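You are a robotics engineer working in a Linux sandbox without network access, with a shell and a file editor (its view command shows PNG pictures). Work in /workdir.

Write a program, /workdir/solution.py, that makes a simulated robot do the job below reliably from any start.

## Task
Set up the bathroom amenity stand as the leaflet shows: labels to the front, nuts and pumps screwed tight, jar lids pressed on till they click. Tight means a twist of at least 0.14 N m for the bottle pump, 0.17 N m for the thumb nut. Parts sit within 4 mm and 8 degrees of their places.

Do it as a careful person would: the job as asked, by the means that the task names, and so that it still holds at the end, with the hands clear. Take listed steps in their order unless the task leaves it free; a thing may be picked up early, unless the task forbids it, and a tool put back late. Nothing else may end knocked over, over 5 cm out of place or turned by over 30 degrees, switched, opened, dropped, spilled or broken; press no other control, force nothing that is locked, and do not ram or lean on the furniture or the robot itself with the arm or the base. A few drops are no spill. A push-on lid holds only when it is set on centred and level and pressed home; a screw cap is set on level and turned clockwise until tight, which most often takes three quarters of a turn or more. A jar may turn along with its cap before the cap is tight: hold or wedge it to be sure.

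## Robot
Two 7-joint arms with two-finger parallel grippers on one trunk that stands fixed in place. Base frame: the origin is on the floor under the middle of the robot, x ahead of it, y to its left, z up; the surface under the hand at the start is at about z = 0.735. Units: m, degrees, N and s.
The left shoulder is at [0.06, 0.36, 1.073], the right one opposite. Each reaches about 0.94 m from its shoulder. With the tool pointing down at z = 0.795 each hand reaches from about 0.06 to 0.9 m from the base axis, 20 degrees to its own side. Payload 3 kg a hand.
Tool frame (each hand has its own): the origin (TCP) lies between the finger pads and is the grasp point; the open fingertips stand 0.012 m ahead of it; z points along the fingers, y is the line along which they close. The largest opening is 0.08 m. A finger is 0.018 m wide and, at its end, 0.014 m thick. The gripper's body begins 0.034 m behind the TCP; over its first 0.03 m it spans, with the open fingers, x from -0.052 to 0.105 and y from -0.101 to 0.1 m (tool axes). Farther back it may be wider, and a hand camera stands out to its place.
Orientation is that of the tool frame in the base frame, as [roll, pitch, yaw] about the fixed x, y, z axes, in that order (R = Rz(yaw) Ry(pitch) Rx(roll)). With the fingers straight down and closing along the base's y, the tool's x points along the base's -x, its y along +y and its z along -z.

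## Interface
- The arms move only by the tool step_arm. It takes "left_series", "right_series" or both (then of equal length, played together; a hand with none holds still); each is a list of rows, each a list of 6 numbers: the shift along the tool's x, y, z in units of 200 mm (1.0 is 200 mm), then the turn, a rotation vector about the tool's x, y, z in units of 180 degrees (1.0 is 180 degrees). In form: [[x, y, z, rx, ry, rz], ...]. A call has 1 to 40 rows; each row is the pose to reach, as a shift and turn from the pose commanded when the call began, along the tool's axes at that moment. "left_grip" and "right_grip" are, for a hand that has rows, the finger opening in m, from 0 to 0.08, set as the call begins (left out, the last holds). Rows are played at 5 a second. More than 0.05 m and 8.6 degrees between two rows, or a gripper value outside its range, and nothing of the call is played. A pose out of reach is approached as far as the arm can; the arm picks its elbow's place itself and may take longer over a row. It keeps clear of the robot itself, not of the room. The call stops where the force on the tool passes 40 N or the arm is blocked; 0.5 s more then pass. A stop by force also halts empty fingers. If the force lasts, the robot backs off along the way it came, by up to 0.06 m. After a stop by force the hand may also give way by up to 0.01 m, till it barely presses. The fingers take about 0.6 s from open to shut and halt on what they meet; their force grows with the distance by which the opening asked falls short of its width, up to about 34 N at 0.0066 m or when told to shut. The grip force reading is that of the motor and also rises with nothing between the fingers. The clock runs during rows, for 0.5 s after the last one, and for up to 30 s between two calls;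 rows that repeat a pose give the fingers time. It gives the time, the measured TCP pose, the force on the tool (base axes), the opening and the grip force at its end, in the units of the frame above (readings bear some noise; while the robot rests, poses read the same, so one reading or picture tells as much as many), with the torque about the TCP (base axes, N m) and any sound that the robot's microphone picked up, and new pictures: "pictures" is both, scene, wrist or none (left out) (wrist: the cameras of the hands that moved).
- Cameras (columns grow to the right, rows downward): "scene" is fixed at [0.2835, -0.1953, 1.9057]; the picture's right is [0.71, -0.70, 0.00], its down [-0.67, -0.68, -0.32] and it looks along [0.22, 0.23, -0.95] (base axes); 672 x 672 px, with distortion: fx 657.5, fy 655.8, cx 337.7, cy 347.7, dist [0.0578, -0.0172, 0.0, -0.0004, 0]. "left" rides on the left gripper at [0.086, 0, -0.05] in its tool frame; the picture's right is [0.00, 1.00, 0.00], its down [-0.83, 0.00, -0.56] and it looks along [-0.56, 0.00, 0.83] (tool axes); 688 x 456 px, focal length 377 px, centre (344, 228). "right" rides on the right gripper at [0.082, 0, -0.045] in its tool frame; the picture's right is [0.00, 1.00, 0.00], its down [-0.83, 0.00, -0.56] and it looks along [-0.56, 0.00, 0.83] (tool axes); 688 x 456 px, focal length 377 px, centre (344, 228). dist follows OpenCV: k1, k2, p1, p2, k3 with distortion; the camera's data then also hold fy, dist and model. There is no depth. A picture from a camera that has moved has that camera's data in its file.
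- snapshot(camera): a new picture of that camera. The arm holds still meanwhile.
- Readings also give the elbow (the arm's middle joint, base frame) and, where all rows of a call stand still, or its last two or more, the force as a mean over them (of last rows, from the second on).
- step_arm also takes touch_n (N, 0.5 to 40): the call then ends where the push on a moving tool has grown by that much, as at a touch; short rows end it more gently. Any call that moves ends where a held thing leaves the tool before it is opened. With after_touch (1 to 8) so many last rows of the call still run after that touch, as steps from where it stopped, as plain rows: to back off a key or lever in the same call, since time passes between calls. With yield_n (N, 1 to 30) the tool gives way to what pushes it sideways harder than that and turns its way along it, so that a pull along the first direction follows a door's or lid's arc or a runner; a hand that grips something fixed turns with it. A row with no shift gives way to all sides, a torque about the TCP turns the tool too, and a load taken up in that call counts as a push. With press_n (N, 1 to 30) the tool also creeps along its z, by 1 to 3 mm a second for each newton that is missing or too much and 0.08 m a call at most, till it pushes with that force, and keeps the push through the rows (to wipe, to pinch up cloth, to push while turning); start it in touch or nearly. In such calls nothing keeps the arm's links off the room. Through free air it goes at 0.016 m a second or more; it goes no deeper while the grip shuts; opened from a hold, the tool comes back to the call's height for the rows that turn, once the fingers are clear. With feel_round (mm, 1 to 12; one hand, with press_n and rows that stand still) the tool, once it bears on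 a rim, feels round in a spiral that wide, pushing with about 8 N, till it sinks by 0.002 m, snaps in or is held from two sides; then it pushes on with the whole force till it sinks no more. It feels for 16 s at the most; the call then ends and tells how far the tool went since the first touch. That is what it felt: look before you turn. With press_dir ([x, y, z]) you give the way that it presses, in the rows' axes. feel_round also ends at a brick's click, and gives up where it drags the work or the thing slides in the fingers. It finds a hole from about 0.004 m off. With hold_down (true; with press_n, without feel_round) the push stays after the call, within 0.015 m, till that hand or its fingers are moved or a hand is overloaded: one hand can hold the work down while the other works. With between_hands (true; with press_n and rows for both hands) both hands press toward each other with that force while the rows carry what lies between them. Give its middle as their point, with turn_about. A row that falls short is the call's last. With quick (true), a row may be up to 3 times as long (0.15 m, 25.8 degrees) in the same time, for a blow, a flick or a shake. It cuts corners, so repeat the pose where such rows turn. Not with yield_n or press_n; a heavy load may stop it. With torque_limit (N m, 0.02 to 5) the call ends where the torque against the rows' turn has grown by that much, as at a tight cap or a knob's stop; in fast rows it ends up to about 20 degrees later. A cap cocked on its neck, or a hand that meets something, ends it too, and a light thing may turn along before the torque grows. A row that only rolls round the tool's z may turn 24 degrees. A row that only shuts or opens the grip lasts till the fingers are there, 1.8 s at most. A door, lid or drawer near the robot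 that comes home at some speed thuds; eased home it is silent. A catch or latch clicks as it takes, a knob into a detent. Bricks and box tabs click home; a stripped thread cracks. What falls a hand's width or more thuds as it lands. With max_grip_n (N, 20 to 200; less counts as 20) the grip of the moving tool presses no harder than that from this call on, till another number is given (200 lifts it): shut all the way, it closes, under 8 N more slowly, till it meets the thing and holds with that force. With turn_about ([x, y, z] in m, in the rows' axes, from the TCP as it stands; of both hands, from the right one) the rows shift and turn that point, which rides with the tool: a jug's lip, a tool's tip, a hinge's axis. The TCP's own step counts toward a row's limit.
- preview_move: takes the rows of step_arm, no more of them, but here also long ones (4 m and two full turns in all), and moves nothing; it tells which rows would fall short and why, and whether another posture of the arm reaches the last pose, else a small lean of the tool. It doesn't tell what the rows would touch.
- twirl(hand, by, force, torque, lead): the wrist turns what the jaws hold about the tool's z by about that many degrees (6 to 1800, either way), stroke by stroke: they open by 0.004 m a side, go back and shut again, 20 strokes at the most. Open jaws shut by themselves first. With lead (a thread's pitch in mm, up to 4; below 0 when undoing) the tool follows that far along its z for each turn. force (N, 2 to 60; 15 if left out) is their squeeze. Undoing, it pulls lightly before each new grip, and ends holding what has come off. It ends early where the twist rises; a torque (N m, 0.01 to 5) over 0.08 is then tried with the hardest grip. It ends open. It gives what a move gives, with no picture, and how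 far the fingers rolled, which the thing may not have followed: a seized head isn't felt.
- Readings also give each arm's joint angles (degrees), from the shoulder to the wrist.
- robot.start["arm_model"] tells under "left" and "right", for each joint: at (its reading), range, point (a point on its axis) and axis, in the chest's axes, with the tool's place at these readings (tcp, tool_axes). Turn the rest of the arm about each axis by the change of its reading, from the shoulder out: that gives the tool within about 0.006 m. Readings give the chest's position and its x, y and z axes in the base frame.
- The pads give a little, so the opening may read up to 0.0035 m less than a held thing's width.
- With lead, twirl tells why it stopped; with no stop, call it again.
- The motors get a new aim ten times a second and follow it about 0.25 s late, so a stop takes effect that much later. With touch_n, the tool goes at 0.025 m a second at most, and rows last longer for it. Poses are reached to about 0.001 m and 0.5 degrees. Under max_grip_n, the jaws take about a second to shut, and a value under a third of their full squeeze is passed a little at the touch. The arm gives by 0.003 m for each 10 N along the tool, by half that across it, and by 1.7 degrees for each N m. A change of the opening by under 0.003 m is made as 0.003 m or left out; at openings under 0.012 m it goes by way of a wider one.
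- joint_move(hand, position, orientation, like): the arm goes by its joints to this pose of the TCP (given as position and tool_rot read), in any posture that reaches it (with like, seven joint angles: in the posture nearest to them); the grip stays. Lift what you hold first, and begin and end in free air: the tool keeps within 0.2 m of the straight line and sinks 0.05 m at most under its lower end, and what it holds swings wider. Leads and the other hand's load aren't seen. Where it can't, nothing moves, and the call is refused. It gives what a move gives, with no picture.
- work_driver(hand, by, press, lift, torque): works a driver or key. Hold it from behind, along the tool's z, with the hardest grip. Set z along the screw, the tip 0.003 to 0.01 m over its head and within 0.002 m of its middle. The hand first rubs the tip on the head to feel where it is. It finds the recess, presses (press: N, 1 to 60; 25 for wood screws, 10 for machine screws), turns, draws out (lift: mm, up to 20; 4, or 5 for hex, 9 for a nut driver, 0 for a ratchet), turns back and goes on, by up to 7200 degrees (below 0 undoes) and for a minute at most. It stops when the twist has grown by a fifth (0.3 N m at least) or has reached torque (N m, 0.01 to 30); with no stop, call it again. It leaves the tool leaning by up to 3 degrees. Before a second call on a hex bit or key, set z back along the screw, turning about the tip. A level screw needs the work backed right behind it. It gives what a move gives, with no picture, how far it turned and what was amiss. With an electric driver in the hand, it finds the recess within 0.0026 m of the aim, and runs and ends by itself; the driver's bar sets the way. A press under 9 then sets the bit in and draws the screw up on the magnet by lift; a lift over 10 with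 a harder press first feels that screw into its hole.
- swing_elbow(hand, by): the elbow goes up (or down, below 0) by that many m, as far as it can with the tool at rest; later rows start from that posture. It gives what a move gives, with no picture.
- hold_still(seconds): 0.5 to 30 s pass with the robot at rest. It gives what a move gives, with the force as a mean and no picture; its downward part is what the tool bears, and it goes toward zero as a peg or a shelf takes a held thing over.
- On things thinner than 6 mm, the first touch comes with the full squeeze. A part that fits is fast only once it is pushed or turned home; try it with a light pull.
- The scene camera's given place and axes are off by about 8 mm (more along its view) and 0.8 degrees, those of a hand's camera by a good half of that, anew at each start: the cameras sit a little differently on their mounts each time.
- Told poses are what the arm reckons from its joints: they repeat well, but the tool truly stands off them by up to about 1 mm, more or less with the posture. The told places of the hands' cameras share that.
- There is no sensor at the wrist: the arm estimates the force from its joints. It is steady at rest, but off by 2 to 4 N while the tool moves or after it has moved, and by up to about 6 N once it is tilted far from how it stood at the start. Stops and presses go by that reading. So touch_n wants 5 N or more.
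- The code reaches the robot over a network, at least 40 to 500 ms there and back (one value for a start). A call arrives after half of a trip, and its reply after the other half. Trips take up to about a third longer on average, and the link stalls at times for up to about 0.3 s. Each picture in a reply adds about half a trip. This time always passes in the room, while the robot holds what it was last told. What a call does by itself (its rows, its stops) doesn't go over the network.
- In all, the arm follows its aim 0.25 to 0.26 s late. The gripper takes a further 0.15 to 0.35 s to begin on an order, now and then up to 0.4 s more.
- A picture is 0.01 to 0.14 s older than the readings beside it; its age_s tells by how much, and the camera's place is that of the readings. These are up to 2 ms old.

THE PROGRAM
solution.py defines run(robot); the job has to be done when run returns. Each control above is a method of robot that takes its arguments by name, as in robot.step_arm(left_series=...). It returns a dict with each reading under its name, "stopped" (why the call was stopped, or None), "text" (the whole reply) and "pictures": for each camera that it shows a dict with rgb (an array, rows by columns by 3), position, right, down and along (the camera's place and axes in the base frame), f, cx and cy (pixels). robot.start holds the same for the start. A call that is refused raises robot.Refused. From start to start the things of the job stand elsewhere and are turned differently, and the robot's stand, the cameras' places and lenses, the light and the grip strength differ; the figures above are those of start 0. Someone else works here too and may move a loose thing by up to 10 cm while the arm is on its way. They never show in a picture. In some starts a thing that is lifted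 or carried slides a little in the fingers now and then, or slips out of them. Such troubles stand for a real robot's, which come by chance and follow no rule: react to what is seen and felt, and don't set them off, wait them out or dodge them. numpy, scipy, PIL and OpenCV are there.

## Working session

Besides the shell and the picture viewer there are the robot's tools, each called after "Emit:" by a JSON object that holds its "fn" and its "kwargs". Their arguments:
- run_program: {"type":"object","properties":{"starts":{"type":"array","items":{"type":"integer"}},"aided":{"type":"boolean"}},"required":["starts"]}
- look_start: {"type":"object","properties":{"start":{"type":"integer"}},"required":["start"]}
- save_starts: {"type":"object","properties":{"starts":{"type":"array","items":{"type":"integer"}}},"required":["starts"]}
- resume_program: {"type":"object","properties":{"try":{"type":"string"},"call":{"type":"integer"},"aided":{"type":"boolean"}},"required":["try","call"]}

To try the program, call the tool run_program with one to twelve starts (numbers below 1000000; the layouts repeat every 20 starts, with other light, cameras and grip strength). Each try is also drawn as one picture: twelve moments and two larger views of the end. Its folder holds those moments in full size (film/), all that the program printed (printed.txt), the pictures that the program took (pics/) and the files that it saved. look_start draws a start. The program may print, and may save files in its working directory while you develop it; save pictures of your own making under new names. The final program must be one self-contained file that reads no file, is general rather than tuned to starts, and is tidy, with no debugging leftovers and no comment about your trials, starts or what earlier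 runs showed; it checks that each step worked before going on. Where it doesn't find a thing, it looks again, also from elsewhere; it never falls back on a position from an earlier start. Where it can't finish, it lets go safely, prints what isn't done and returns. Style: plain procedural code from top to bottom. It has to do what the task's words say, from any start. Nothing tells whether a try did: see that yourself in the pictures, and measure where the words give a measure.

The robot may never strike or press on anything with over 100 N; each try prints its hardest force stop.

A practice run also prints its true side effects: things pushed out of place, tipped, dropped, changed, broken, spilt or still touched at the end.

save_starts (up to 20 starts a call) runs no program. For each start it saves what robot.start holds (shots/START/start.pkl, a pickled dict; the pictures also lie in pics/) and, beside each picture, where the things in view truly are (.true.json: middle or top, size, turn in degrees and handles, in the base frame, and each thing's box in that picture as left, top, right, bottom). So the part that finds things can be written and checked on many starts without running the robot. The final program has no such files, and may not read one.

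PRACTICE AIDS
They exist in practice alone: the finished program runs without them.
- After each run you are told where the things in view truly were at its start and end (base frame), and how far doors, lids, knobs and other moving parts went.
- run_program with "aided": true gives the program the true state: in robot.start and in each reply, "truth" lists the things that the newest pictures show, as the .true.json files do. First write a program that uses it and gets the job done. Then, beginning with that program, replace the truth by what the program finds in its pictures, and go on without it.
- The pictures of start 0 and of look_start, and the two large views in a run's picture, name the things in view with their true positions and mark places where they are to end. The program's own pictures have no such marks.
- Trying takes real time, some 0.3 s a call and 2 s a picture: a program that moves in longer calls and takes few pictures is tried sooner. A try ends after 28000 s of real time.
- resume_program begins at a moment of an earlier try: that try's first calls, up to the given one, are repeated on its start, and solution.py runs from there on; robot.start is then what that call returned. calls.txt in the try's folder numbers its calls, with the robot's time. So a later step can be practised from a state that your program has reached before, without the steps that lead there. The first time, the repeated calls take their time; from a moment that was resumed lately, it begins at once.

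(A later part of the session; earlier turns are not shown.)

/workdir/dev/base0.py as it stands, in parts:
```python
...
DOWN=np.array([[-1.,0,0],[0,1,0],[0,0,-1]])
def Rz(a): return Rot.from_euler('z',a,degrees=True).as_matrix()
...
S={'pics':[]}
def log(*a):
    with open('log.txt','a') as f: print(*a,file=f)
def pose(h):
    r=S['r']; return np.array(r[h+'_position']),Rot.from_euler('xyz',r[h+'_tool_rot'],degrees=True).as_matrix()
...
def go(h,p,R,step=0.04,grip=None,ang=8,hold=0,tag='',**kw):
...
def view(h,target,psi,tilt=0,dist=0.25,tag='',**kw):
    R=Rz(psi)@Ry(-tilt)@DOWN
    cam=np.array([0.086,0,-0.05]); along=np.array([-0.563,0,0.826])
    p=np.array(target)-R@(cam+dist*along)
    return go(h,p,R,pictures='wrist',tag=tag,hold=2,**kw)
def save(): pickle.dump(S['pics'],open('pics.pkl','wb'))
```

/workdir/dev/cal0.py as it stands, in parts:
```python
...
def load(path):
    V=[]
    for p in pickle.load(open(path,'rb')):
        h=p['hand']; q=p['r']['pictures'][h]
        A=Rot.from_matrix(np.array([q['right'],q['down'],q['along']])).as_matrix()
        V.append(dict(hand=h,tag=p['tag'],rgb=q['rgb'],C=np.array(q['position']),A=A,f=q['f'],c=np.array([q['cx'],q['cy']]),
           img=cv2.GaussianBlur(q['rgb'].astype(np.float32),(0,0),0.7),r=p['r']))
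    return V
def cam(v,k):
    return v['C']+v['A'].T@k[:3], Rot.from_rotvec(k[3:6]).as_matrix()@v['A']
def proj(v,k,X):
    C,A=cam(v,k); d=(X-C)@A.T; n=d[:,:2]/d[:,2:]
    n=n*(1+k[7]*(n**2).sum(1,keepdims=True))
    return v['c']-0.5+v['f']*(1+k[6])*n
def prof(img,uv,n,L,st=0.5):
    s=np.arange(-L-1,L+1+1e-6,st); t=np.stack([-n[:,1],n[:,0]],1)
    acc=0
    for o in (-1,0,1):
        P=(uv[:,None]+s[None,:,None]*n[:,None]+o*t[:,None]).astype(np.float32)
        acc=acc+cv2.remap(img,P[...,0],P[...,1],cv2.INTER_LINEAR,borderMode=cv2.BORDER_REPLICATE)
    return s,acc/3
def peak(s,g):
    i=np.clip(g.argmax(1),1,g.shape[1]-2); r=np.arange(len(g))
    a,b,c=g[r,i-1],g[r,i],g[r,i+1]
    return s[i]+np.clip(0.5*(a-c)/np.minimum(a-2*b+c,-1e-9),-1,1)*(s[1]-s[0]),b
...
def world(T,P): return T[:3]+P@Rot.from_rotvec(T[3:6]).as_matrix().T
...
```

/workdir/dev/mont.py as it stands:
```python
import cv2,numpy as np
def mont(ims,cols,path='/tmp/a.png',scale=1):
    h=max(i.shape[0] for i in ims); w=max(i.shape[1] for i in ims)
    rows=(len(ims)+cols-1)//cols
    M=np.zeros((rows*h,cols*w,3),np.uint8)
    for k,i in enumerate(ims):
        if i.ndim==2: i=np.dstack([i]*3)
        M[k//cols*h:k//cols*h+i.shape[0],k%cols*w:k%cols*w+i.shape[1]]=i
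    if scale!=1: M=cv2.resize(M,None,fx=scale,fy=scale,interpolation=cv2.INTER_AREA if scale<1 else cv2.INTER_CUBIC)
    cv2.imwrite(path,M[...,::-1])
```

View /tmp/a.png

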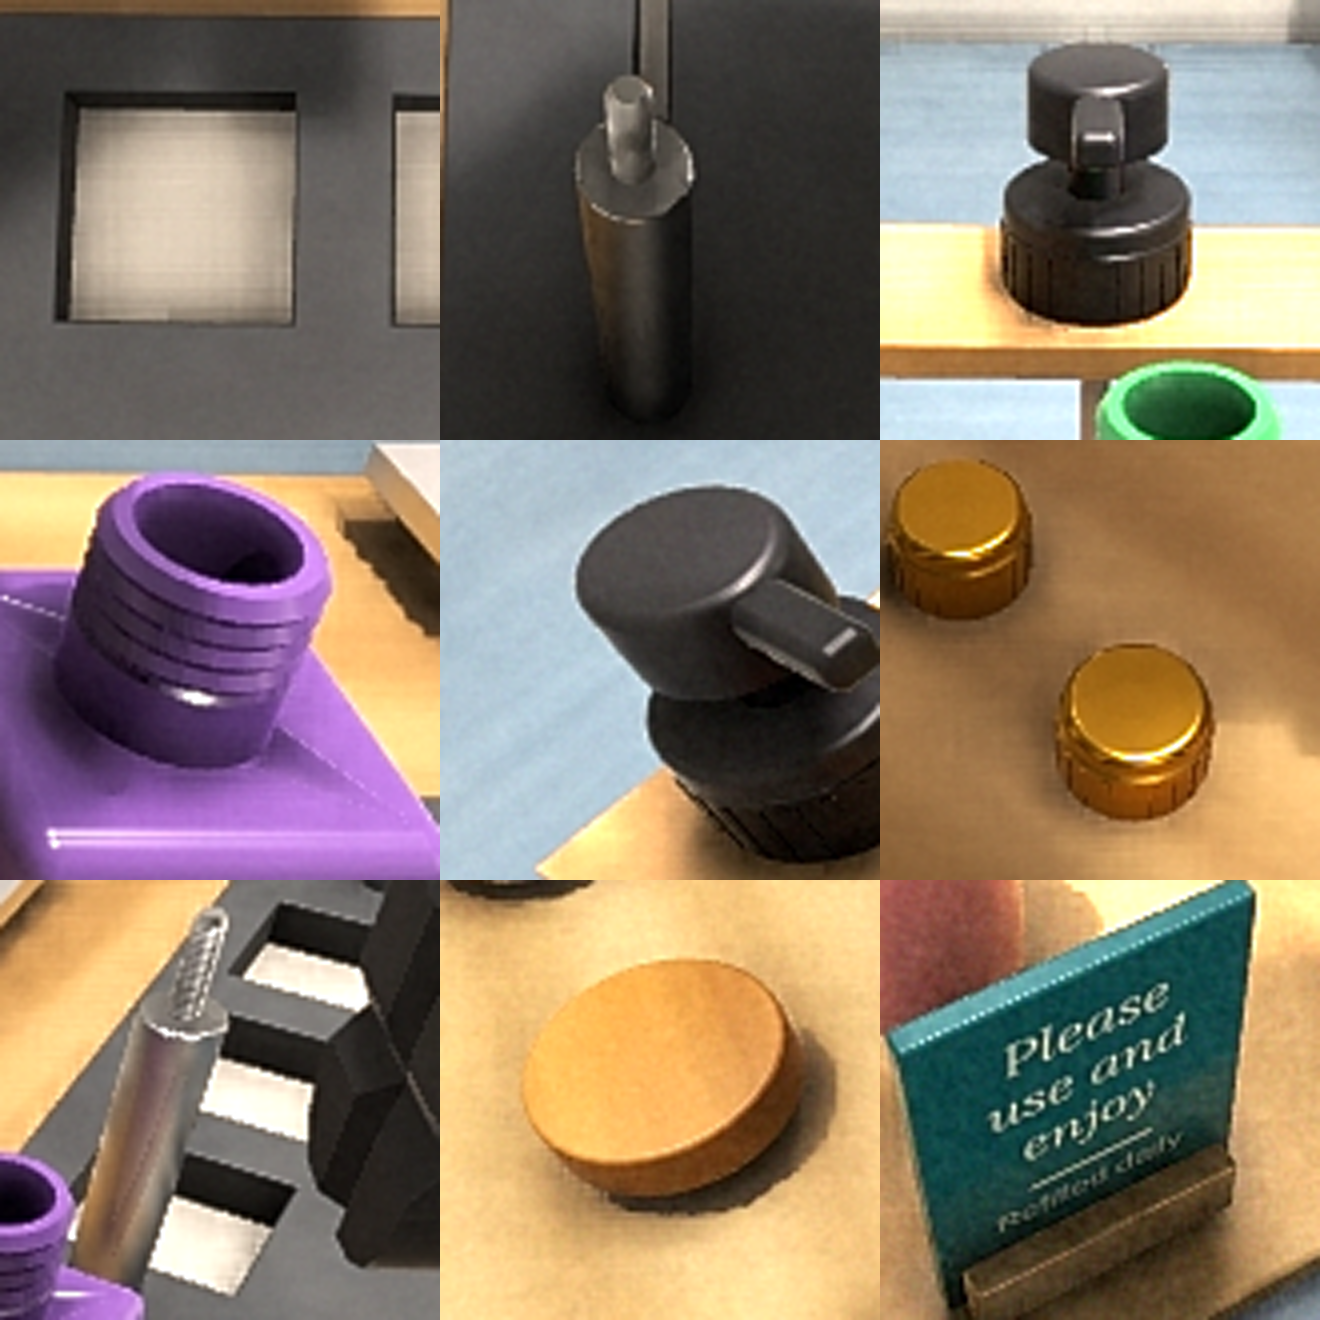

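```bash
cd /workdir/dev; cat > shape0.py <<'E'
from cal0 import *
K,TS,G=pickle.load(open('cal14.pkl','rb'))
V=load('../runs/003_start14/pics.pkl')
def ring(z,a,b=None,r=None,n=48,c=(0,0)):
    b=a if b is None else b; r=a if r is None else r
    t=(np.arange(n)+.5)*2*np.pi/n
    return np.c_[c[0]+np.sign(np.cos(t))*(a-r)+r*np.cos(t),c[1]+np.sign(np.sin(t))*(b-r)+r*np.sin(t),np.full(n,z)]*1e-3
def st(*a): return np.vstack(a)
UP=np.array([0,0,1.])
def bottle(a=22,r=4,h=76,h2=80,a2=19,rn=11.5,ri=8.5,H=102,la=17,l0=20,l1=62):
    lab=np.array([[-a,-la,l0],[-a,la,l0],[-a,la,l1],[-a,-la,l1]])*1e-3
    return [st(ring(0,a-1.5,a-1.5,r-1),ring(2,a,a,r),ring(h,a,a,r),ring(h2,a2,a2,r-1)),st(ring(80,rn),ring(H-1,rn),ring(H,rn-.7))],[(ring(H,ri),UP),(lab,np.array([-1.,0,0]))]
def mug(r0=25,r1=28.3,ri=25,H=78): return [st(ring(0,r0-1),ring(1.5,r0),ring(H,r1))],[(ring(H,ri),UP),(ring(H,r1),UP)]
def jar(r=22,ri=18.5,H=52,r0=22): return [st(ring(0,r0),ring(H,r))],[(ring(H,ri),UP),(ring(H,r),UP)]
def lid(r=22.5,z0=6,H=18,rt=22): return [st(ring(z0,r),ring(H-1,r),ring(H,rt))],[(ring(H,rt),UP)]
def nut(r=12,h=12,H=17,rt=10): return [st(ring(0,r),ring(h,r),ring(H,rt))],[(ring(H,rt),UP)]
def dish(a=38,b=27,r=7,H=24,w=3,t=1): return [st(ring(0,a-t,b-t,r),ring(H,a,b,r))],[(ring(H,a-w,b-w,r-w),UP),(ring(H,a,b,r),UP)]
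def soap(a=28,b=18,r=7,H=26,e=5):
    return [st(*[ring(z,a-e*(1-np.cos(t)),b-e*(1-np.cos(t)),max(r-e*(1-np.cos(t)),.5)) for t in(0,.5,1,1.57) for z in(e-e*np.sin(t),H-e+e*np.sin(t))])],[]
def sign(a=28,b=2.5,H=74): return [st(ring(20,a,b,0.01,4),ring(H,a,b,0.01,4))],[]
def bar(a=19,b=130,rh=12.3,p=65,rs=3.8,ps=117):
    return [],[(ring(8,a,b,0.01,4),UP)]+[(ring(8,rh,c=(0,y)),UP) for y in(-p,0,p)]+[(ring(8,rs,c=(0,y),n=16),UP) for y in(-ps,ps)]
def pump(rc=15,hc=16,hc2=19,rc2=13,rh=11,h0=26,H=38,nl=25,nw=3.5,n0=30,n1=37):
    noz=np.array([[x,y,z] for x in(-5,-nl) for y in(-nw,nw) for z in(n0,n1)])*1e-3
    return [st(ring(0,rc),ring(hc,rc),ring(hc2,rc2)),st(ring(h0,rh),ring(H-1,rh),ring(H,rh-1)),noz],[]
def post(r=8,h=80,rs=3,H=100): return [st(ring(20,r),ring(h,r)),st(ring(h,rs),ring(H-1,rs),ring(H,rs-1))],[(ring(h,r),UP)]
def samples(v,k,T,model):
    parts,curves=model; allp=parts+[c[0] for c in curves]; off=np.cumsum([0]+[len(p) for p in allp])
    uv=proj(v,k,world(T,np.vstack(allp))); C=cam(v,k)[0]; out=[];hulls=[]
    for j,p in enumerate(allp):
        u=uv[off[j]:off[j+1]].astype(np.float32)
        if j<len(parts): idx=cv2.convexHull(u,returnPoints=False)[:,0]; hulls.append(u[idx])
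        else:
            nn=Rot.from_rotvec(T[3:]).apply(curves[j-len(parts)][1]); d=C-world(T,p).mean(0)
            if nn@d/np.linalg.norm(d)<0.2: continue
            idx=np.arange(len(p))
        a=idx+off[j];b=np.roll(a,-1);ln=np.linalg.norm(uv[b]-uv[a],axis=1);cs=np.r_[0,np.cumsum(ln)]
        if cs[-1]>3000: continue
        s=np.arange(1,cs[-1],3.);e=np.searchsorted(cs,s)-1;w=(s-cs[e])/ln[e];t=(uv[b]-uv[a])[e]/ln[e,None]
        out.append(np.c_[a[e],b[e],w,t[:,1],-t[:,0],np.full(len(e),j)])
    if not out: return None
    o=np.vstack(out);a,b=o[:,0].astype(int),o[:,1].astype(int);w=o[:,2:3];u=uv[a]*(1-w)+uv[b]*w
    ok=(u[:,0]>8)&(u[:,0]<680)&(u[:,1]>8)&(u[:,1]<448)&~((u[:,1]>330)&(abs(u[:,0]-344)>125))
    for j,h in enumerate(hulls):
        ok&=np.array([o[i,5]==j or o[i,5]>=len(parts) or cv2.pointPolygonTest(h,tuple(map(float,u[i])),True)<-1 for i in range(len(u))])
    return a[ok],b[ok],w[ok],o[ok,3:5],u[ok]
import inspect
def fit(fn,T0,tags,free,yaw=False,zfree=False,show=None):
    P0={n:p.default for n,p in inspect.signature(fn).parameters.items()}; free=free.split()
    W=[v for v in V if v['tag'] in tags]
    x=np.r_[np.array(T0[:3])*1e3,T0[3],[P0[n] for n in free]];x0=x.copy()
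    un=lambda x:(np.r_[x[:3]*1e-3,0,0,np.radians(x[3])],fn(**dict(zip(free,x[4:]))))
    for L in (7,5,4,3,2,1.5,1.5):
        T,m=un(x);M=[]
        for v in W:
            k=K[v['hand']]; C,A=cam(v,k)
            if (T[:3]-C)@A[2]<0.1: continue
            s=samples(v,k,T,m)
            if s is None or len(s[0])<10: continue
            a,b,w,n,u=s; ss,p=prof(np.sqrt(v['img'])*12,u,n,L); g=np.linalg.norm(p[:,2:]-p[:,:-2],axis=2)
            o,st_=peak(ss[1:-1],g*np.exp(-.5*(ss[1:-1]/(L*1.5))**2)); ok=st_>4
            M.append((v,a[ok],b[ok],w[ok],n[ok],(u+o[:,None]*n)[ok]))
        def res(x):
            T,m=un(x);X=world(T,np.vstack(m[0]+[c[0] for c in m[1]]));o=[]
            for v,a,b,w,n,u in M:
                uv=proj(v,K[v['hand']],X);o.append(((uv[a]*(1-w)+uv[b]*w-u)*n).sum(1))
            return np.concatenate(o+[(x-x0)*np.r_[.01,.01,.1 if zfree else 100,.01 if yaw else 100,np.full(len(free),.1)]])
        r=least_squares(res,x,loss='cauchy',f_scale=L/4,max_nfev=10);x=r.x
    print(fn.__name__,np.round(x[:4],1),{n:round(float(a),1) for n,a in zip(free,x[4:])},'med',round(np.median(abs(r.fun)),2),len(r.fun))
    ims=[]
    for v,a,b,w,n,u in M[::max(1,len(M)//3)][:3]:
        T,m=un(x);uu=samples(v,K[v['hand']],T,m)[4];c=(uu.min(0)+uu.max(0))/2;sc=200/(np.ptp(uu,axis=0).max()+16)
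        im=cv2.warpAffine(np.clip(v['rgb']*1.4,0,255).astype(np.uint8),np.array([[-sc,0,110+sc*c[0]],[0,-sc,110+sc*c[1]]]),(220,220),flags=cv2.INTER_CUBIC)
        for q in uu: cv2.circle(im,tuple(np.round(110-(q-c)*sc).astype(int)),0,(0,255,255),1)
        ims.append(im)
    return (ims+ims)[:3]
if __name__=='__main__':
    I=[]
    I+=fit(bottle,[.632,.172,.744,0],('bottles','nuts','dish','pumps'),'a r h h2 a2 rn ri H la l0 l1',True)
    I+=fit(bottle,[.661,.242,.744,30],('bottles','nuts','dish','pumps'),'a r h h2 a2 rn ri H la l0 l1',True)
    I+=fit(mug,[.746,-.415,.744,0],('mugs','jars','sign'),'r0 r1 ri H')
    I+=fit(jar,[.622,-.402,.744,0],('mugs','jars','sign','lids'),'r r0 ri H')
    I+=fit(lid,[.525,-.389,.744,0],('jars','sign','lids','soap'),'r z0 H rt')
    I+=fit(nut,[.53,.275,.744,0],('bottles','nuts','dish'),'r h H rt')
    I+=fit(dish,[.538,.176,.744,81],('bottles','nuts','dish'),'a b r H w t',True)
    I+=fit(soap,[.517,-.495,.744,-55],('soap','sign','lids'),'a b r H e',True)
    I+=fit(sign,[.62,-.474,.744,0],('soap','sign','jars'),'a b H',True)
    I+=fit(bar,[.74,-.07,.756,0],('bar',),'a b rh p rs ps',True,True)
    I+=fit(pump,[.725,.253,.824,0],('pumps','bottles'),'rc hc hc2 rc2 rh h0 H nl nw n0 n1',False,True)
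    I+=fit(post,[.63,-.145,.762,0],('stand','bar'),'r h rs H')
    fit(post,[.63,.089,.762,0],('stand','bar','bottles','dish'),'r h rs H')
    mont(I,6)
E
export OMP_NUM_THREADS=1; time python3 shape0.py
```

```text
bottle [ 6.319e+02  1.719e+02  7.453e+02 -2.000e-01] {'a': 22.0, 'r': 4.7, 'h': 75.3, 'h2': 77.2, 'a2': 21.5, 'rn': 10.5, 'ri': 7.7, 'H': 101.2, 'la': 17.1, 'l0': 22.2, 'l1': 61.8} med 0.3 2564
bottle [660.8 241.8 745.4  30.1] {'a': 22.0, 'r': 4.9, 'h': 74.6, 'h2': 76.7, 'a2': 21.5, 'rn': 8.1, 'ri': 7.7, 'H': 101.2, 'la': 17.1, 'l0': 22.1, 'l1': 61.7} med 0.27 2569
mug [ 746. -415.  744.    0.] {'r0': 25.9, 'r1': 28.6, 'ri': 25.3, 'H': 78.0} med 0.19 2796
jar [ 620.5 -403.4  744.     0. ] {'r': 20.5, 'r0': 20.3, 'ri': 20.5, 'H': 51.7} med 0.6 3332
lid [ 524.9 -389.3  744.     0. ] {'r': 22.4, 'z0': 6.2, 'H': 17.1, 'rt': 22.3} med 0.3 2478
nut [529.9 275.  744.   -0. ] {'r': 11.8, 'h': 10.7, 'H': 17.0, 'rt': 10.4} med 0.5 997
dish [537.9 175.8 744.   81.3] {'a': 37.9, 'b': 26.7, 'r': 5.4, 'H': 23.7, 'w': 0.0, 't': 0.6} med 0.21 4474
soap [ 517.  -495.4  744.   -54.8] {'a': 28.1, 'b': 18.1, 'r': 7.7, 'H': 25.6, 'e': 6.7} med 0.24 1091
sign [ 6.201e+02 -4.742e+02  7.417e+02  1.000e-01] {'a': 27.4, 'b': 2.4, 'H': 75.4} med 0.24 1061
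bar [739.5 -70.1 756.    0. ] {'a': 19.0, 'b': 129.8, 'rh': 12.4, 'p': 64.9, 'rs': 3.7, 'ps': 114.9} med 0.13 1793
pump [729.9 252.9 825.2  -0. ] {'rc': 15.2, 'hc': 10.3, 'hc2': 15.1, 'rc2': 14.6, 'rh': 10.4, 'h0': 69.1, 'H': 37.0, 'nl': 29.2, 'nw': 3.4, 'n0': 95.0, 'n1': 36.9} med 0.29 559
post [ 630.7 -142.7  762.    -0. ] {'r': 7.8, 'h': 70.4, 'rs': 2.1, 'H': 96.9} med 0.55 1500
post [630.4  87.4 762.    0. ] {'r': 7.9, 'h': 75.7, 'rs': 1.0, 'H': 104.1} med 0.54 1290
real	0m9.794s
user	0m9.101s
sys	0m0.588s
```

View /tmp/a.png

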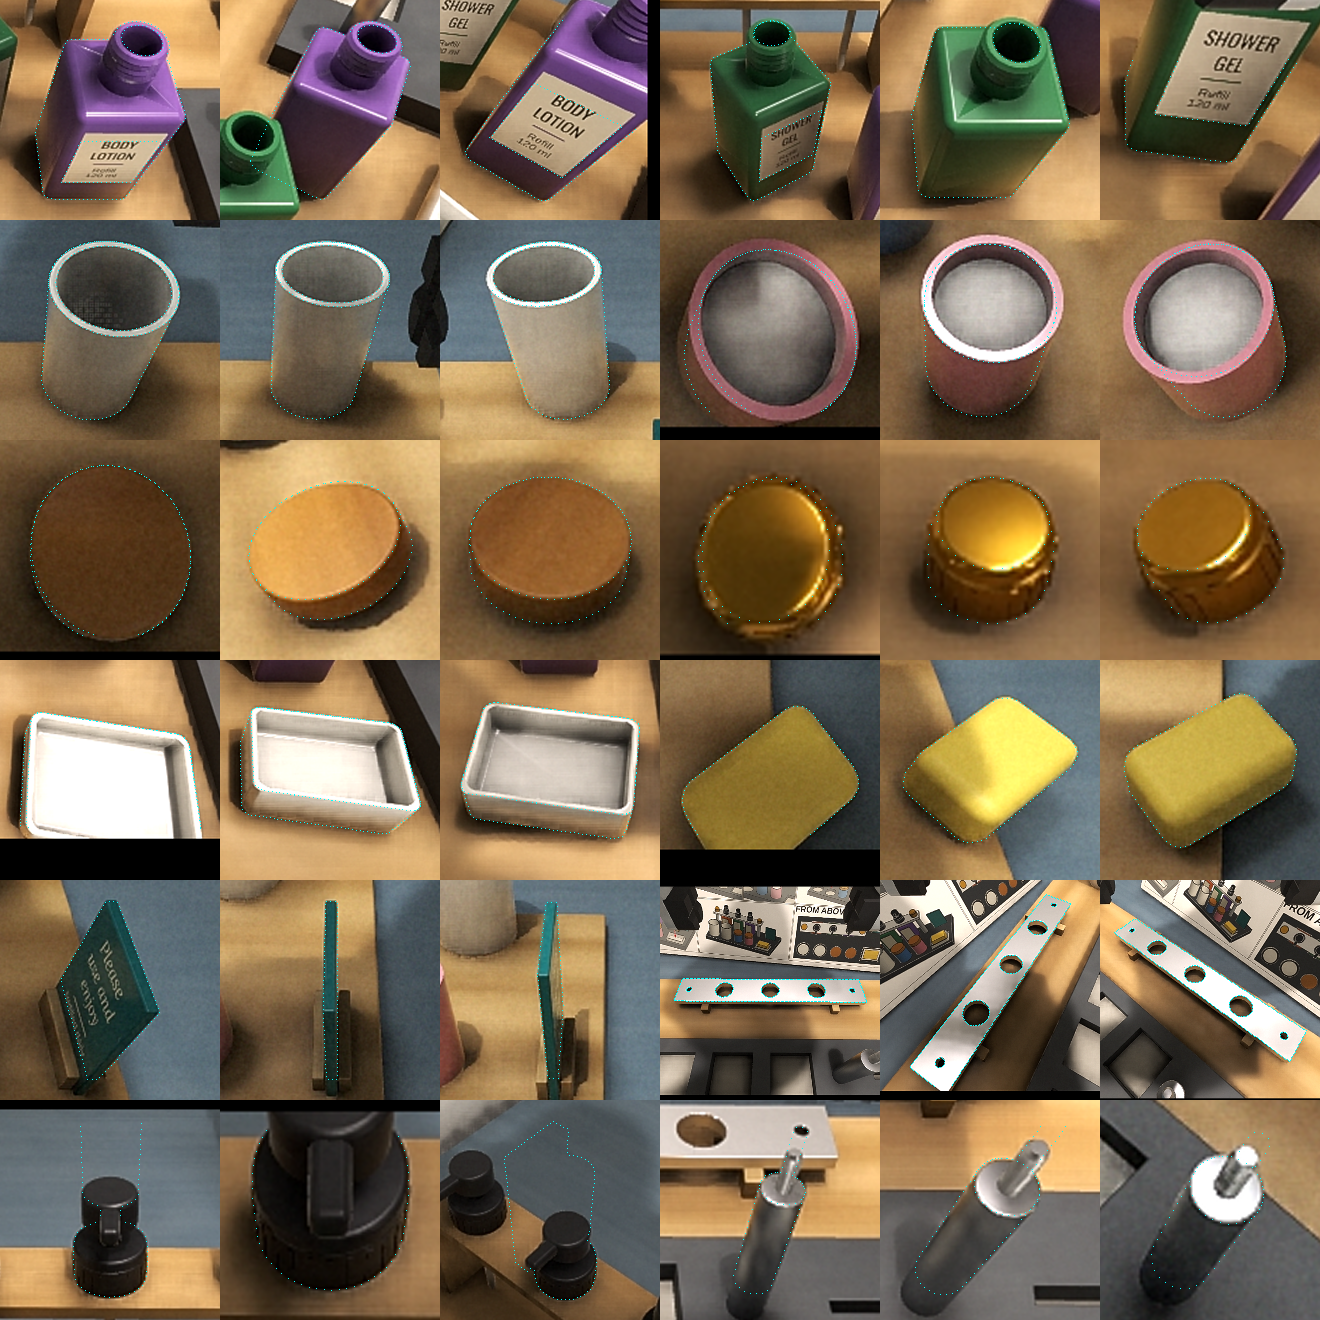

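```bash
cd /workdir; cat dev/base0.py - > solution.py <<'E'
def show(tag):
    go('right',*pose('right'),pictures='wrist',tag=tag,hold=1)
def run(robot):
    S['robot']=robot; S['r']=robot.start
    go('left',[0.47,0.15,0.98],DOWN)
    go('right',[0.45,-0.3,1.08],Rz(90)@DOWN)
    view('right',[0.47,0.15,1.04],90,55.7,0.33,'hand_xz')
    go('left',[0.47,0.15,0.98],Rz(-90)@DOWN); show('hand_yz')
    go('left',[0.47,0.15,0.98],Rz(-180)@DOWN,grip=0.03); show('hand_xz2')
    go('left',[0.47,0.15,0.98],DOWN,grip=0.05)
    # pump
    go('left',[0.73,0.253,0.92],DOWN,grip=0.05,pictures='wrist',tag='pump_above')
    go('left',[0.73,0.253,0.838],DOWN,step=0.015,touch_n=8,pictures='wrist',tag='pump_at')
    r=go('left',[0.73,0.253,0.838],DOWN,grip=0.0,hold=2); log(r['text'])
    go('left',[0.73,0.253,0.95],DOWN,step=0.02,pictures='wrist',tag='pump_up')
    go('left',[0.47,0.15,0.98],DOWN,pictures='wrist',tag='pump_up')
    view('right',[0.47,0.15,0.96],90,55.7,0.22,'pump_side')
    go('left',[0.47,0.15,1.05],DOWN); show('pump_under')
    go('left',[0.73,0.253,0.95],DOWN)
    go('left',[0.73,0.253,0.85],DOWN,step=0.02)
    r=go('left',[0.73,0.253,0.82],DOWN,step=0.003,touch_n=8); log(r['text'])
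    r=robot.step_arm(left_series=[[0]*6]*3); S['r']=r; log(r['text'][:150])
    go('left',pose('left')[0],DOWN,grip=0.05,hold=2)
    go('left',[0.73,0.253,0.95],DOWN)
    # nut
    go('left',[0.53,0.275,0.95],DOWN)
    go('left',[0.53,0.275,0.80],DOWN,step=0.03,pictures='wrist',tag='nut_above',grip=0.04)
    go('left',[0.53,0.275,0.759],DOWN,step=0.01,touch_n=8,pictures='wrist',tag='nut_at')
    go('left',[0.53,0.275,0.759],DOWN,grip=0.0,hold=2)
    go('left',[0.53,0.275,0.95],DOWN,pictures='wrist',tag='nut_up')
    go('left',[0.47,0.08,0.96],DOWN); show('nut_side')
    go('left',[0.47,0.08,1.03],DOWN); show('nut_under')
    go('left',[0.53,0.275,0.95],DOWN)
    go('left',[0.53,0.275,0.77],DOWN,step=0.03)
    go('left',[0.53,0.275,0.75],DOWN,step=0.003,touch_n=8)
    go('left',pose('left')[0],DOWN,grip=0.04,hold=2)
    go('left',[0.53,0.275,0.95],DOWN)
    # table touch with shut fingers
    go('left',[0.42,0.2,0.95],DOWN,grip=0)
    go('left',[0.42,0.2,0.77],DOWN)
    r=go('left',[0.42,0.2,0.73],DOWN,step=0.004,touch_n=6); log(r['text'][-300:])
    for i in range(2):
        r=robot.step_arm(left_series=[[0]*6]*3); S['r']=r; log(r['text'][:150])
    r=robot.step_arm(left_series=[[0,0,-0.05,0,0,0]]*3); S['r']=r; log(r['text'][:150])
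    go('left',[0.45,0.3,1.0],DOWN,grip=0.08)
    # lid
    go('right',[0.525,-0.389,1.0],DOWN)
    go('right',[0.525,-0.389,0.80],DOWN,grip=0.06,pictures='wrist',tag='lid_above')
    go('right',[0.525,-0.389,0.76],DOWN,step=0.01,touch_n=8)
    go('right',[0.525,-0.389,0.76],DOWN,grip=0,hold=2)
    go('right',[0.525,-0.389,0.96],DOWN,pictures='wrist',tag='lid_up')
    go('right',[0.47,-0.1,0.96],DOWN)
    go('left',[0.45,0.3,1.08],Rz(-90)@DOWN)
    view('left',[0.47,-0.1,0.95],-90,55.7,0.2,'lid_side')
    view('left',[0.47,-0.1,1.02],-90,55.7,0.33,'rhand')
    view('left',[0.63,0.087,0.82],-20,30,0.16,'post')
    view('left',[0.632,0.172,0.83],-30,35,0.16,'post')
    save()
E
```

```text
(no output)
```

Emit:
{"fn": "run_program", "kwargs": {"starts": [14]}}

```text
start 14: the program crashed; ended at 31 s after 19 calls; force stops 0; side effects: none; picture: runs/004_start14/film.png
truly, at the start (base frame, m): tooth mug middle [0.697, -0.307, 0.783], turned -87.0 degrees; tooth mug middle [0.746, -0.416, 0.783], turned 173.0 degrees; cotton bud jar middle [0.622, -0.325, 0.77], turned -90.0 degrees; cotton pad jar middle [0.622, -0.403, 0.77], turned -90.0 degrees; soap dish middle [0.538, 0.176, 0.756], turned 81.0 degrees; small sign middle [0.62, -0.475, 0.781], turned 0.0 degrees; shampoo bottle middle [0.636, 0.347, 0.795], turned -53.0 degrees; shower gel bottle middle [0.661, 0.242, 0.795], turned -60.0 degrees; body lotion bottle middle [0.632, 0.172, 0.795], turned -90.0 degrees; locking bar middle [0.74, -0.07, 0.76], turned -90.0 degrees; soap bar middle [0.517, -0.496, 0.757], turned -55.0 degrees; bottle pump middle [0.725, 0.315, 0.807], turned -90.0 degrees; bottle pump middle [0.725, 0.253, 0.807], turned -90.0 degrees; bottle pump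 middle [0.725, 0.191, 0.807], turned -90.0 degrees; thumb nut middle [0.541, 0.322, 0.752], turned 110.0 degrees; thumb nut middle [0.53, 0.275, 0.752], turned -90.0 degrees
truly, at the end (base frame, m): soap dish middle [0.538, 0.176, 0.756], turned 81.0 degrees; shampoo bottle middle [0.636, 0.347, 0.795], turned -53.0 degrees; shower gel bottle middle [0.661, 0.242, 0.795], turned -60.0 degrees; body lotion bottle middle [0.632, 0.172, 0.795], turned -90.0 degrees; locking bar middle [0.74, -0.07, 0.76], turned -90.0 degrees; bottle pump middle [0.725, 0.315, 0.807], turned -90.0 degrees; bottle pump middle [0.725, 0.253, 0.807], turned -90.0 degrees; bottle pump middle [0.725, 0.191, 0.807], turned -90.0 degrees; thumb nut middle [0.541, 0.322, 0.752], turned 110.0 degrees; thumb nut middle [0.53, 0.275, 0.752], turned -90.0 degrees; amenity stand base middle [0.585, -0.07, 0.797], turned -90.0 degrees; amenity parts board middle [0.62, -0.07, 0.779], turned -90.0 degrees
Traceback (most recent call last):
  File "solution.py", line 53, in run
    r=go('left',[0.73,0.253,0.82],DOWN,step=0.003,touch_n=8); log(r['text'])
  File "solution.py", line 21, in go
    S['r']=S['robot'].step_arm(**a,**kw)
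           ~~~~~~~~~~~~~~~~~~~^^^^^^^^^^
Refused: the rows must be a list of 1 to 40 entries
```

```bash
cd /workdir; grep -v '^left_\|^right_\|^chest' runs/004_start14/log.txt | cut -c1-190 | tail -14; python3 - <<'E'
import sys; sys.path.insert(0,'dev')
from mont import *
import glob
f=sorted(glob.glob('runs/004_start14/pics/*.png'))[3:]; print(f)
L=[cv2.imread(n)[::-1,::-1,::-1] for n in f]
mont([L[i] for i in (0,1,3,4,5,7)],2)
E
```

```text
left  t 19.7 err [-1.  -1.7  0.3] [-9.00e-02 -6.00e-02  7.19e+01] None [-0.4, -0.2, -0.4] [125.3, -98.9, -71.4, 134.5, -83.3, 109.4, -208.6] 0.0496
left pump_above t 20.6 err [-261.1 -104.4   60.7] [-9.00e-02 -6.00e-02  7.19e+01] None [-0.5, -0.2, -0.4] [125.3, -98.8, -71.4, 134.5, -83.2, 109.4, -208.6] 0.0496
left pump_at t 21.6 err [-261.  -104.5  141.9] [-9.0e-02 -6.0e-02  7.2e+01] None [-0.4, -0.1, -0.1] [125.2, -98.8, -71.5, 134.6, -83.3, 109.3, -208.6] 0.0496
left  t 23.2 err [-260.4 -105.4  141.2] [ 0.36 -0.13 72.  ] None [-0.1, -0.1, -0.3] [125.6, -98.5, -71.6, 134.1, -83.2, 109.4, -208.5] 0.0
time_s: 23.2
left hand out of reach, approached as far as the arm can: row 1 (row 1: joint 2, 7 at its end (1 is at the shoulder); short by 0.031 m and 7.0 degrees)
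left joints allow a turn about the tool's z of: [0.0, -330.0]
left pump_up t 24.1 err [-260.4 -105.4   29.2] [ 0.36 -0.13 72.  ] None [0.1, -0.1, -0.2] [125.6, -98.5, -71.6, 134.1, -83.2, 109.4, -208.5] 0.0
left pump_up t 25.1 err [-1.6 -2.8 -0.9] [ 0.36 -0.14 71.5 ] None [0.5, -0.2, -0.1] [125.6, -98.5, -71.6, 134.3, -83.1, 109.4, -208.9] 0.0
right pump_side t 27.1 err [-0.2  0.9  0.4] [ 0.4   0.11 -0.03] None [-2.7, -0.2, -0.2] [49.7, 1.7, -14.7, 135.5, 87.7, 43.3, -125.0] 0.08
left  t 28.1 err [ -1.7  -3.1 -70.5] [ 0.36 -0.14 71.5 ] None [0.2, -0.6, -0.1] [125.6, -98.4, -71.6, 134.3, -83.0, 109.3, -208.8] 0.0
right pump_under t 29.2 err [0. 0. 0.] [0. 0. 0.] None [-2.7, -0.2, -0.2] [49.6, 1.7, -14.7, 135.6, 87.7, 43.3, -125.0] 0.08
left  t 30.1 err [-261.1 -106.3   30. ] [ 0.36 -0.14 71.5 ] None [-0.1, 0.2, -0.2] [125.7, -98.3, -71.5, 134.1, -83.0, 109.3, -208.8] 0.0
left  t 31.0 err [-261.2 -106.3  130. ] [ 0.36 -0.14 71.5 ] None [-0.1, 0.2, -0.1] [125.7, -98.3, -71.5, 134.1, -83.0, 109.3, -208.8] 0.0
['runs/004_start14/pics/003_right.png', 'runs/004_start14/pics/006_right.png', 'runs/004_start14/pics/009_right.png', 'runs/004_start14/pics/012_left.png', 'runs/004_start14/pics/013_left.png', 'runs/004_start14/pics/015_left.png', 'runs/004_start14/pics/016_left.png', 'runs/004_start14/pics/018_right.png', 'runs/004_start14/pics/020_right.png']
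```

View /tmp/a.png

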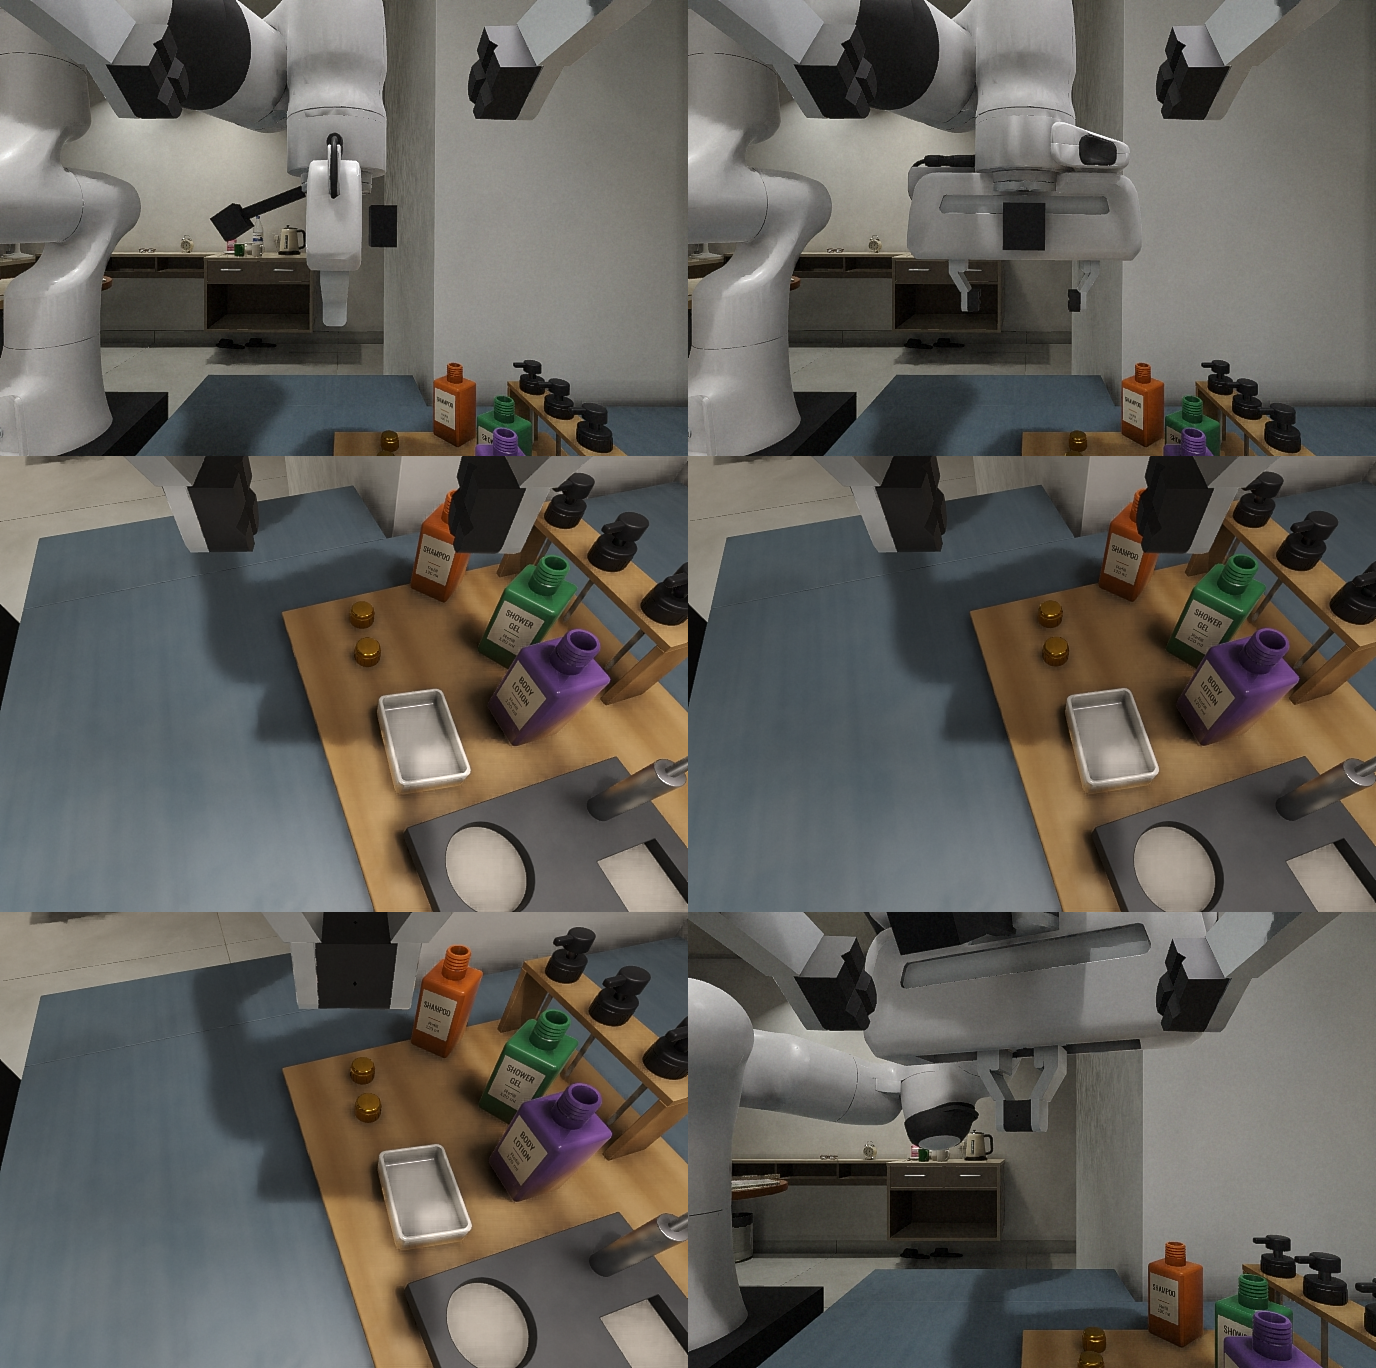

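```bash
cd /workdir; sed -i "s|    go('left',\[0.47,0.15,0.98\],DOWN,grip=0.05)|    go('left',[0.47,0.15,0.98],Rz(-90)@DOWN,grip=0.05)\n    go('left',[0.47,0.15,0.98],DOWN,grip=0.05)|" solution.py; grep -n "Rz(-90)" solution.py
```

```text
40:    go('left',[0.47,0.15,0.98],Rz(-90)@DOWN); show('hand_yz')
42:    go('left',[0.47,0.15,0.98],Rz(-90)@DOWN,grip=0.05)
86:    go('left',[0.45,0.3,1.08],Rz(-90)@DOWN)
```

Emit:
{"fn": "run_program", "kwargs": {"starts": [14]}}

```text
start 14: the program ran to its end; ended at 111 s after 55 calls; force stops 2, the hardest at 42 N; side effects: bath pads lid is still touched; picture: runs/005_start14/film.png
truly, at the start (base frame, m): tooth mug middle [0.697, -0.307, 0.783], turned -87.0 degrees; tooth mug middle [0.746, -0.416, 0.783], turned 173.0 degrees; cotton bud jar middle [0.622, -0.325, 0.77], turned -90.0 degrees; cotton pad jar middle [0.622, -0.403, 0.77], turned -90.0 degrees; soap dish middle [0.538, 0.176, 0.756], turned 81.0 degrees; small sign middle [0.62, -0.475, 0.781], turned 0.0 degrees; shampoo bottle middle [0.636, 0.347, 0.795], turned -53.0 degrees; shower gel bottle middle [0.661, 0.242, 0.795], turned -60.0 degrees; body lotion bottle middle [0.632, 0.172, 0.795], turned -90.0 degrees; locking bar middle [0.74, -0.07, 0.76], turned -90.0 degrees; soap bar middle [0.517, -0.496, 0.757], turned -55.0 degrees; bottle pump middle [0.725, 0.315, 0.807], turned -90.0 degrees; bottle pump middle [0.725, 0.253, 0.807], turned -90.0 degrees; bottle pump middle [0.725, 0.191, 0.807], turned -90.0 degrees; thumb nut middle [0.541, 0.322, 0.752], turned 110.0 degrees; thumb nut middle [0.53, 0.275, 0.752], turned -90.0 degrees
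truly, at the end (base frame, m): tooth mug middle [0.697, -0.307, 0.783], turned -87.0 degrees; tooth mug middle [0.746, -0.416, 0.783], turned 173.0 degrees; cotton bud jar middle [0.622, -0.325, 0.77], turned -90.0 degrees; cotton pad jar middle [0.622, -0.403, 0.77], turned -90.0 degrees; soap dish middle [0.538, 0.176, 0.756], turned 81.0 degrees; shampoo bottle middle [0.636, 0.347, 0.795], turned -53.0 degrees; shower gel bottle middle [0.661, 0.242, 0.795], turned -60.0 degrees; body lotion bottle middle [0.632, 0.172, 0.795], turned -90.0 degrees; locking bar middle [0.74, -0.07, 0.76], turned -90.0 degrees; soap bar middle [0.517, -0.496, 0.757], turned -55.0 degrees; bottle pump middle [0.725, 0.315, 0.807], turned -90.0 degrees; bottle pump middle [0.725, 0.253, 0.807], turned -90.0 degrees; bottle pump middle [0.725, 0.191, 0.807], turned -90.0 degrees; thumb nut middle [0.541, 0.322, 0.752], turned 110.0 degrees; thumb nut middle [0.53, 0.275, 0.752], turned -90.0 degrees; jar lid middle [0.517, -0.3, 0.753], turned 32.0 degrees
```

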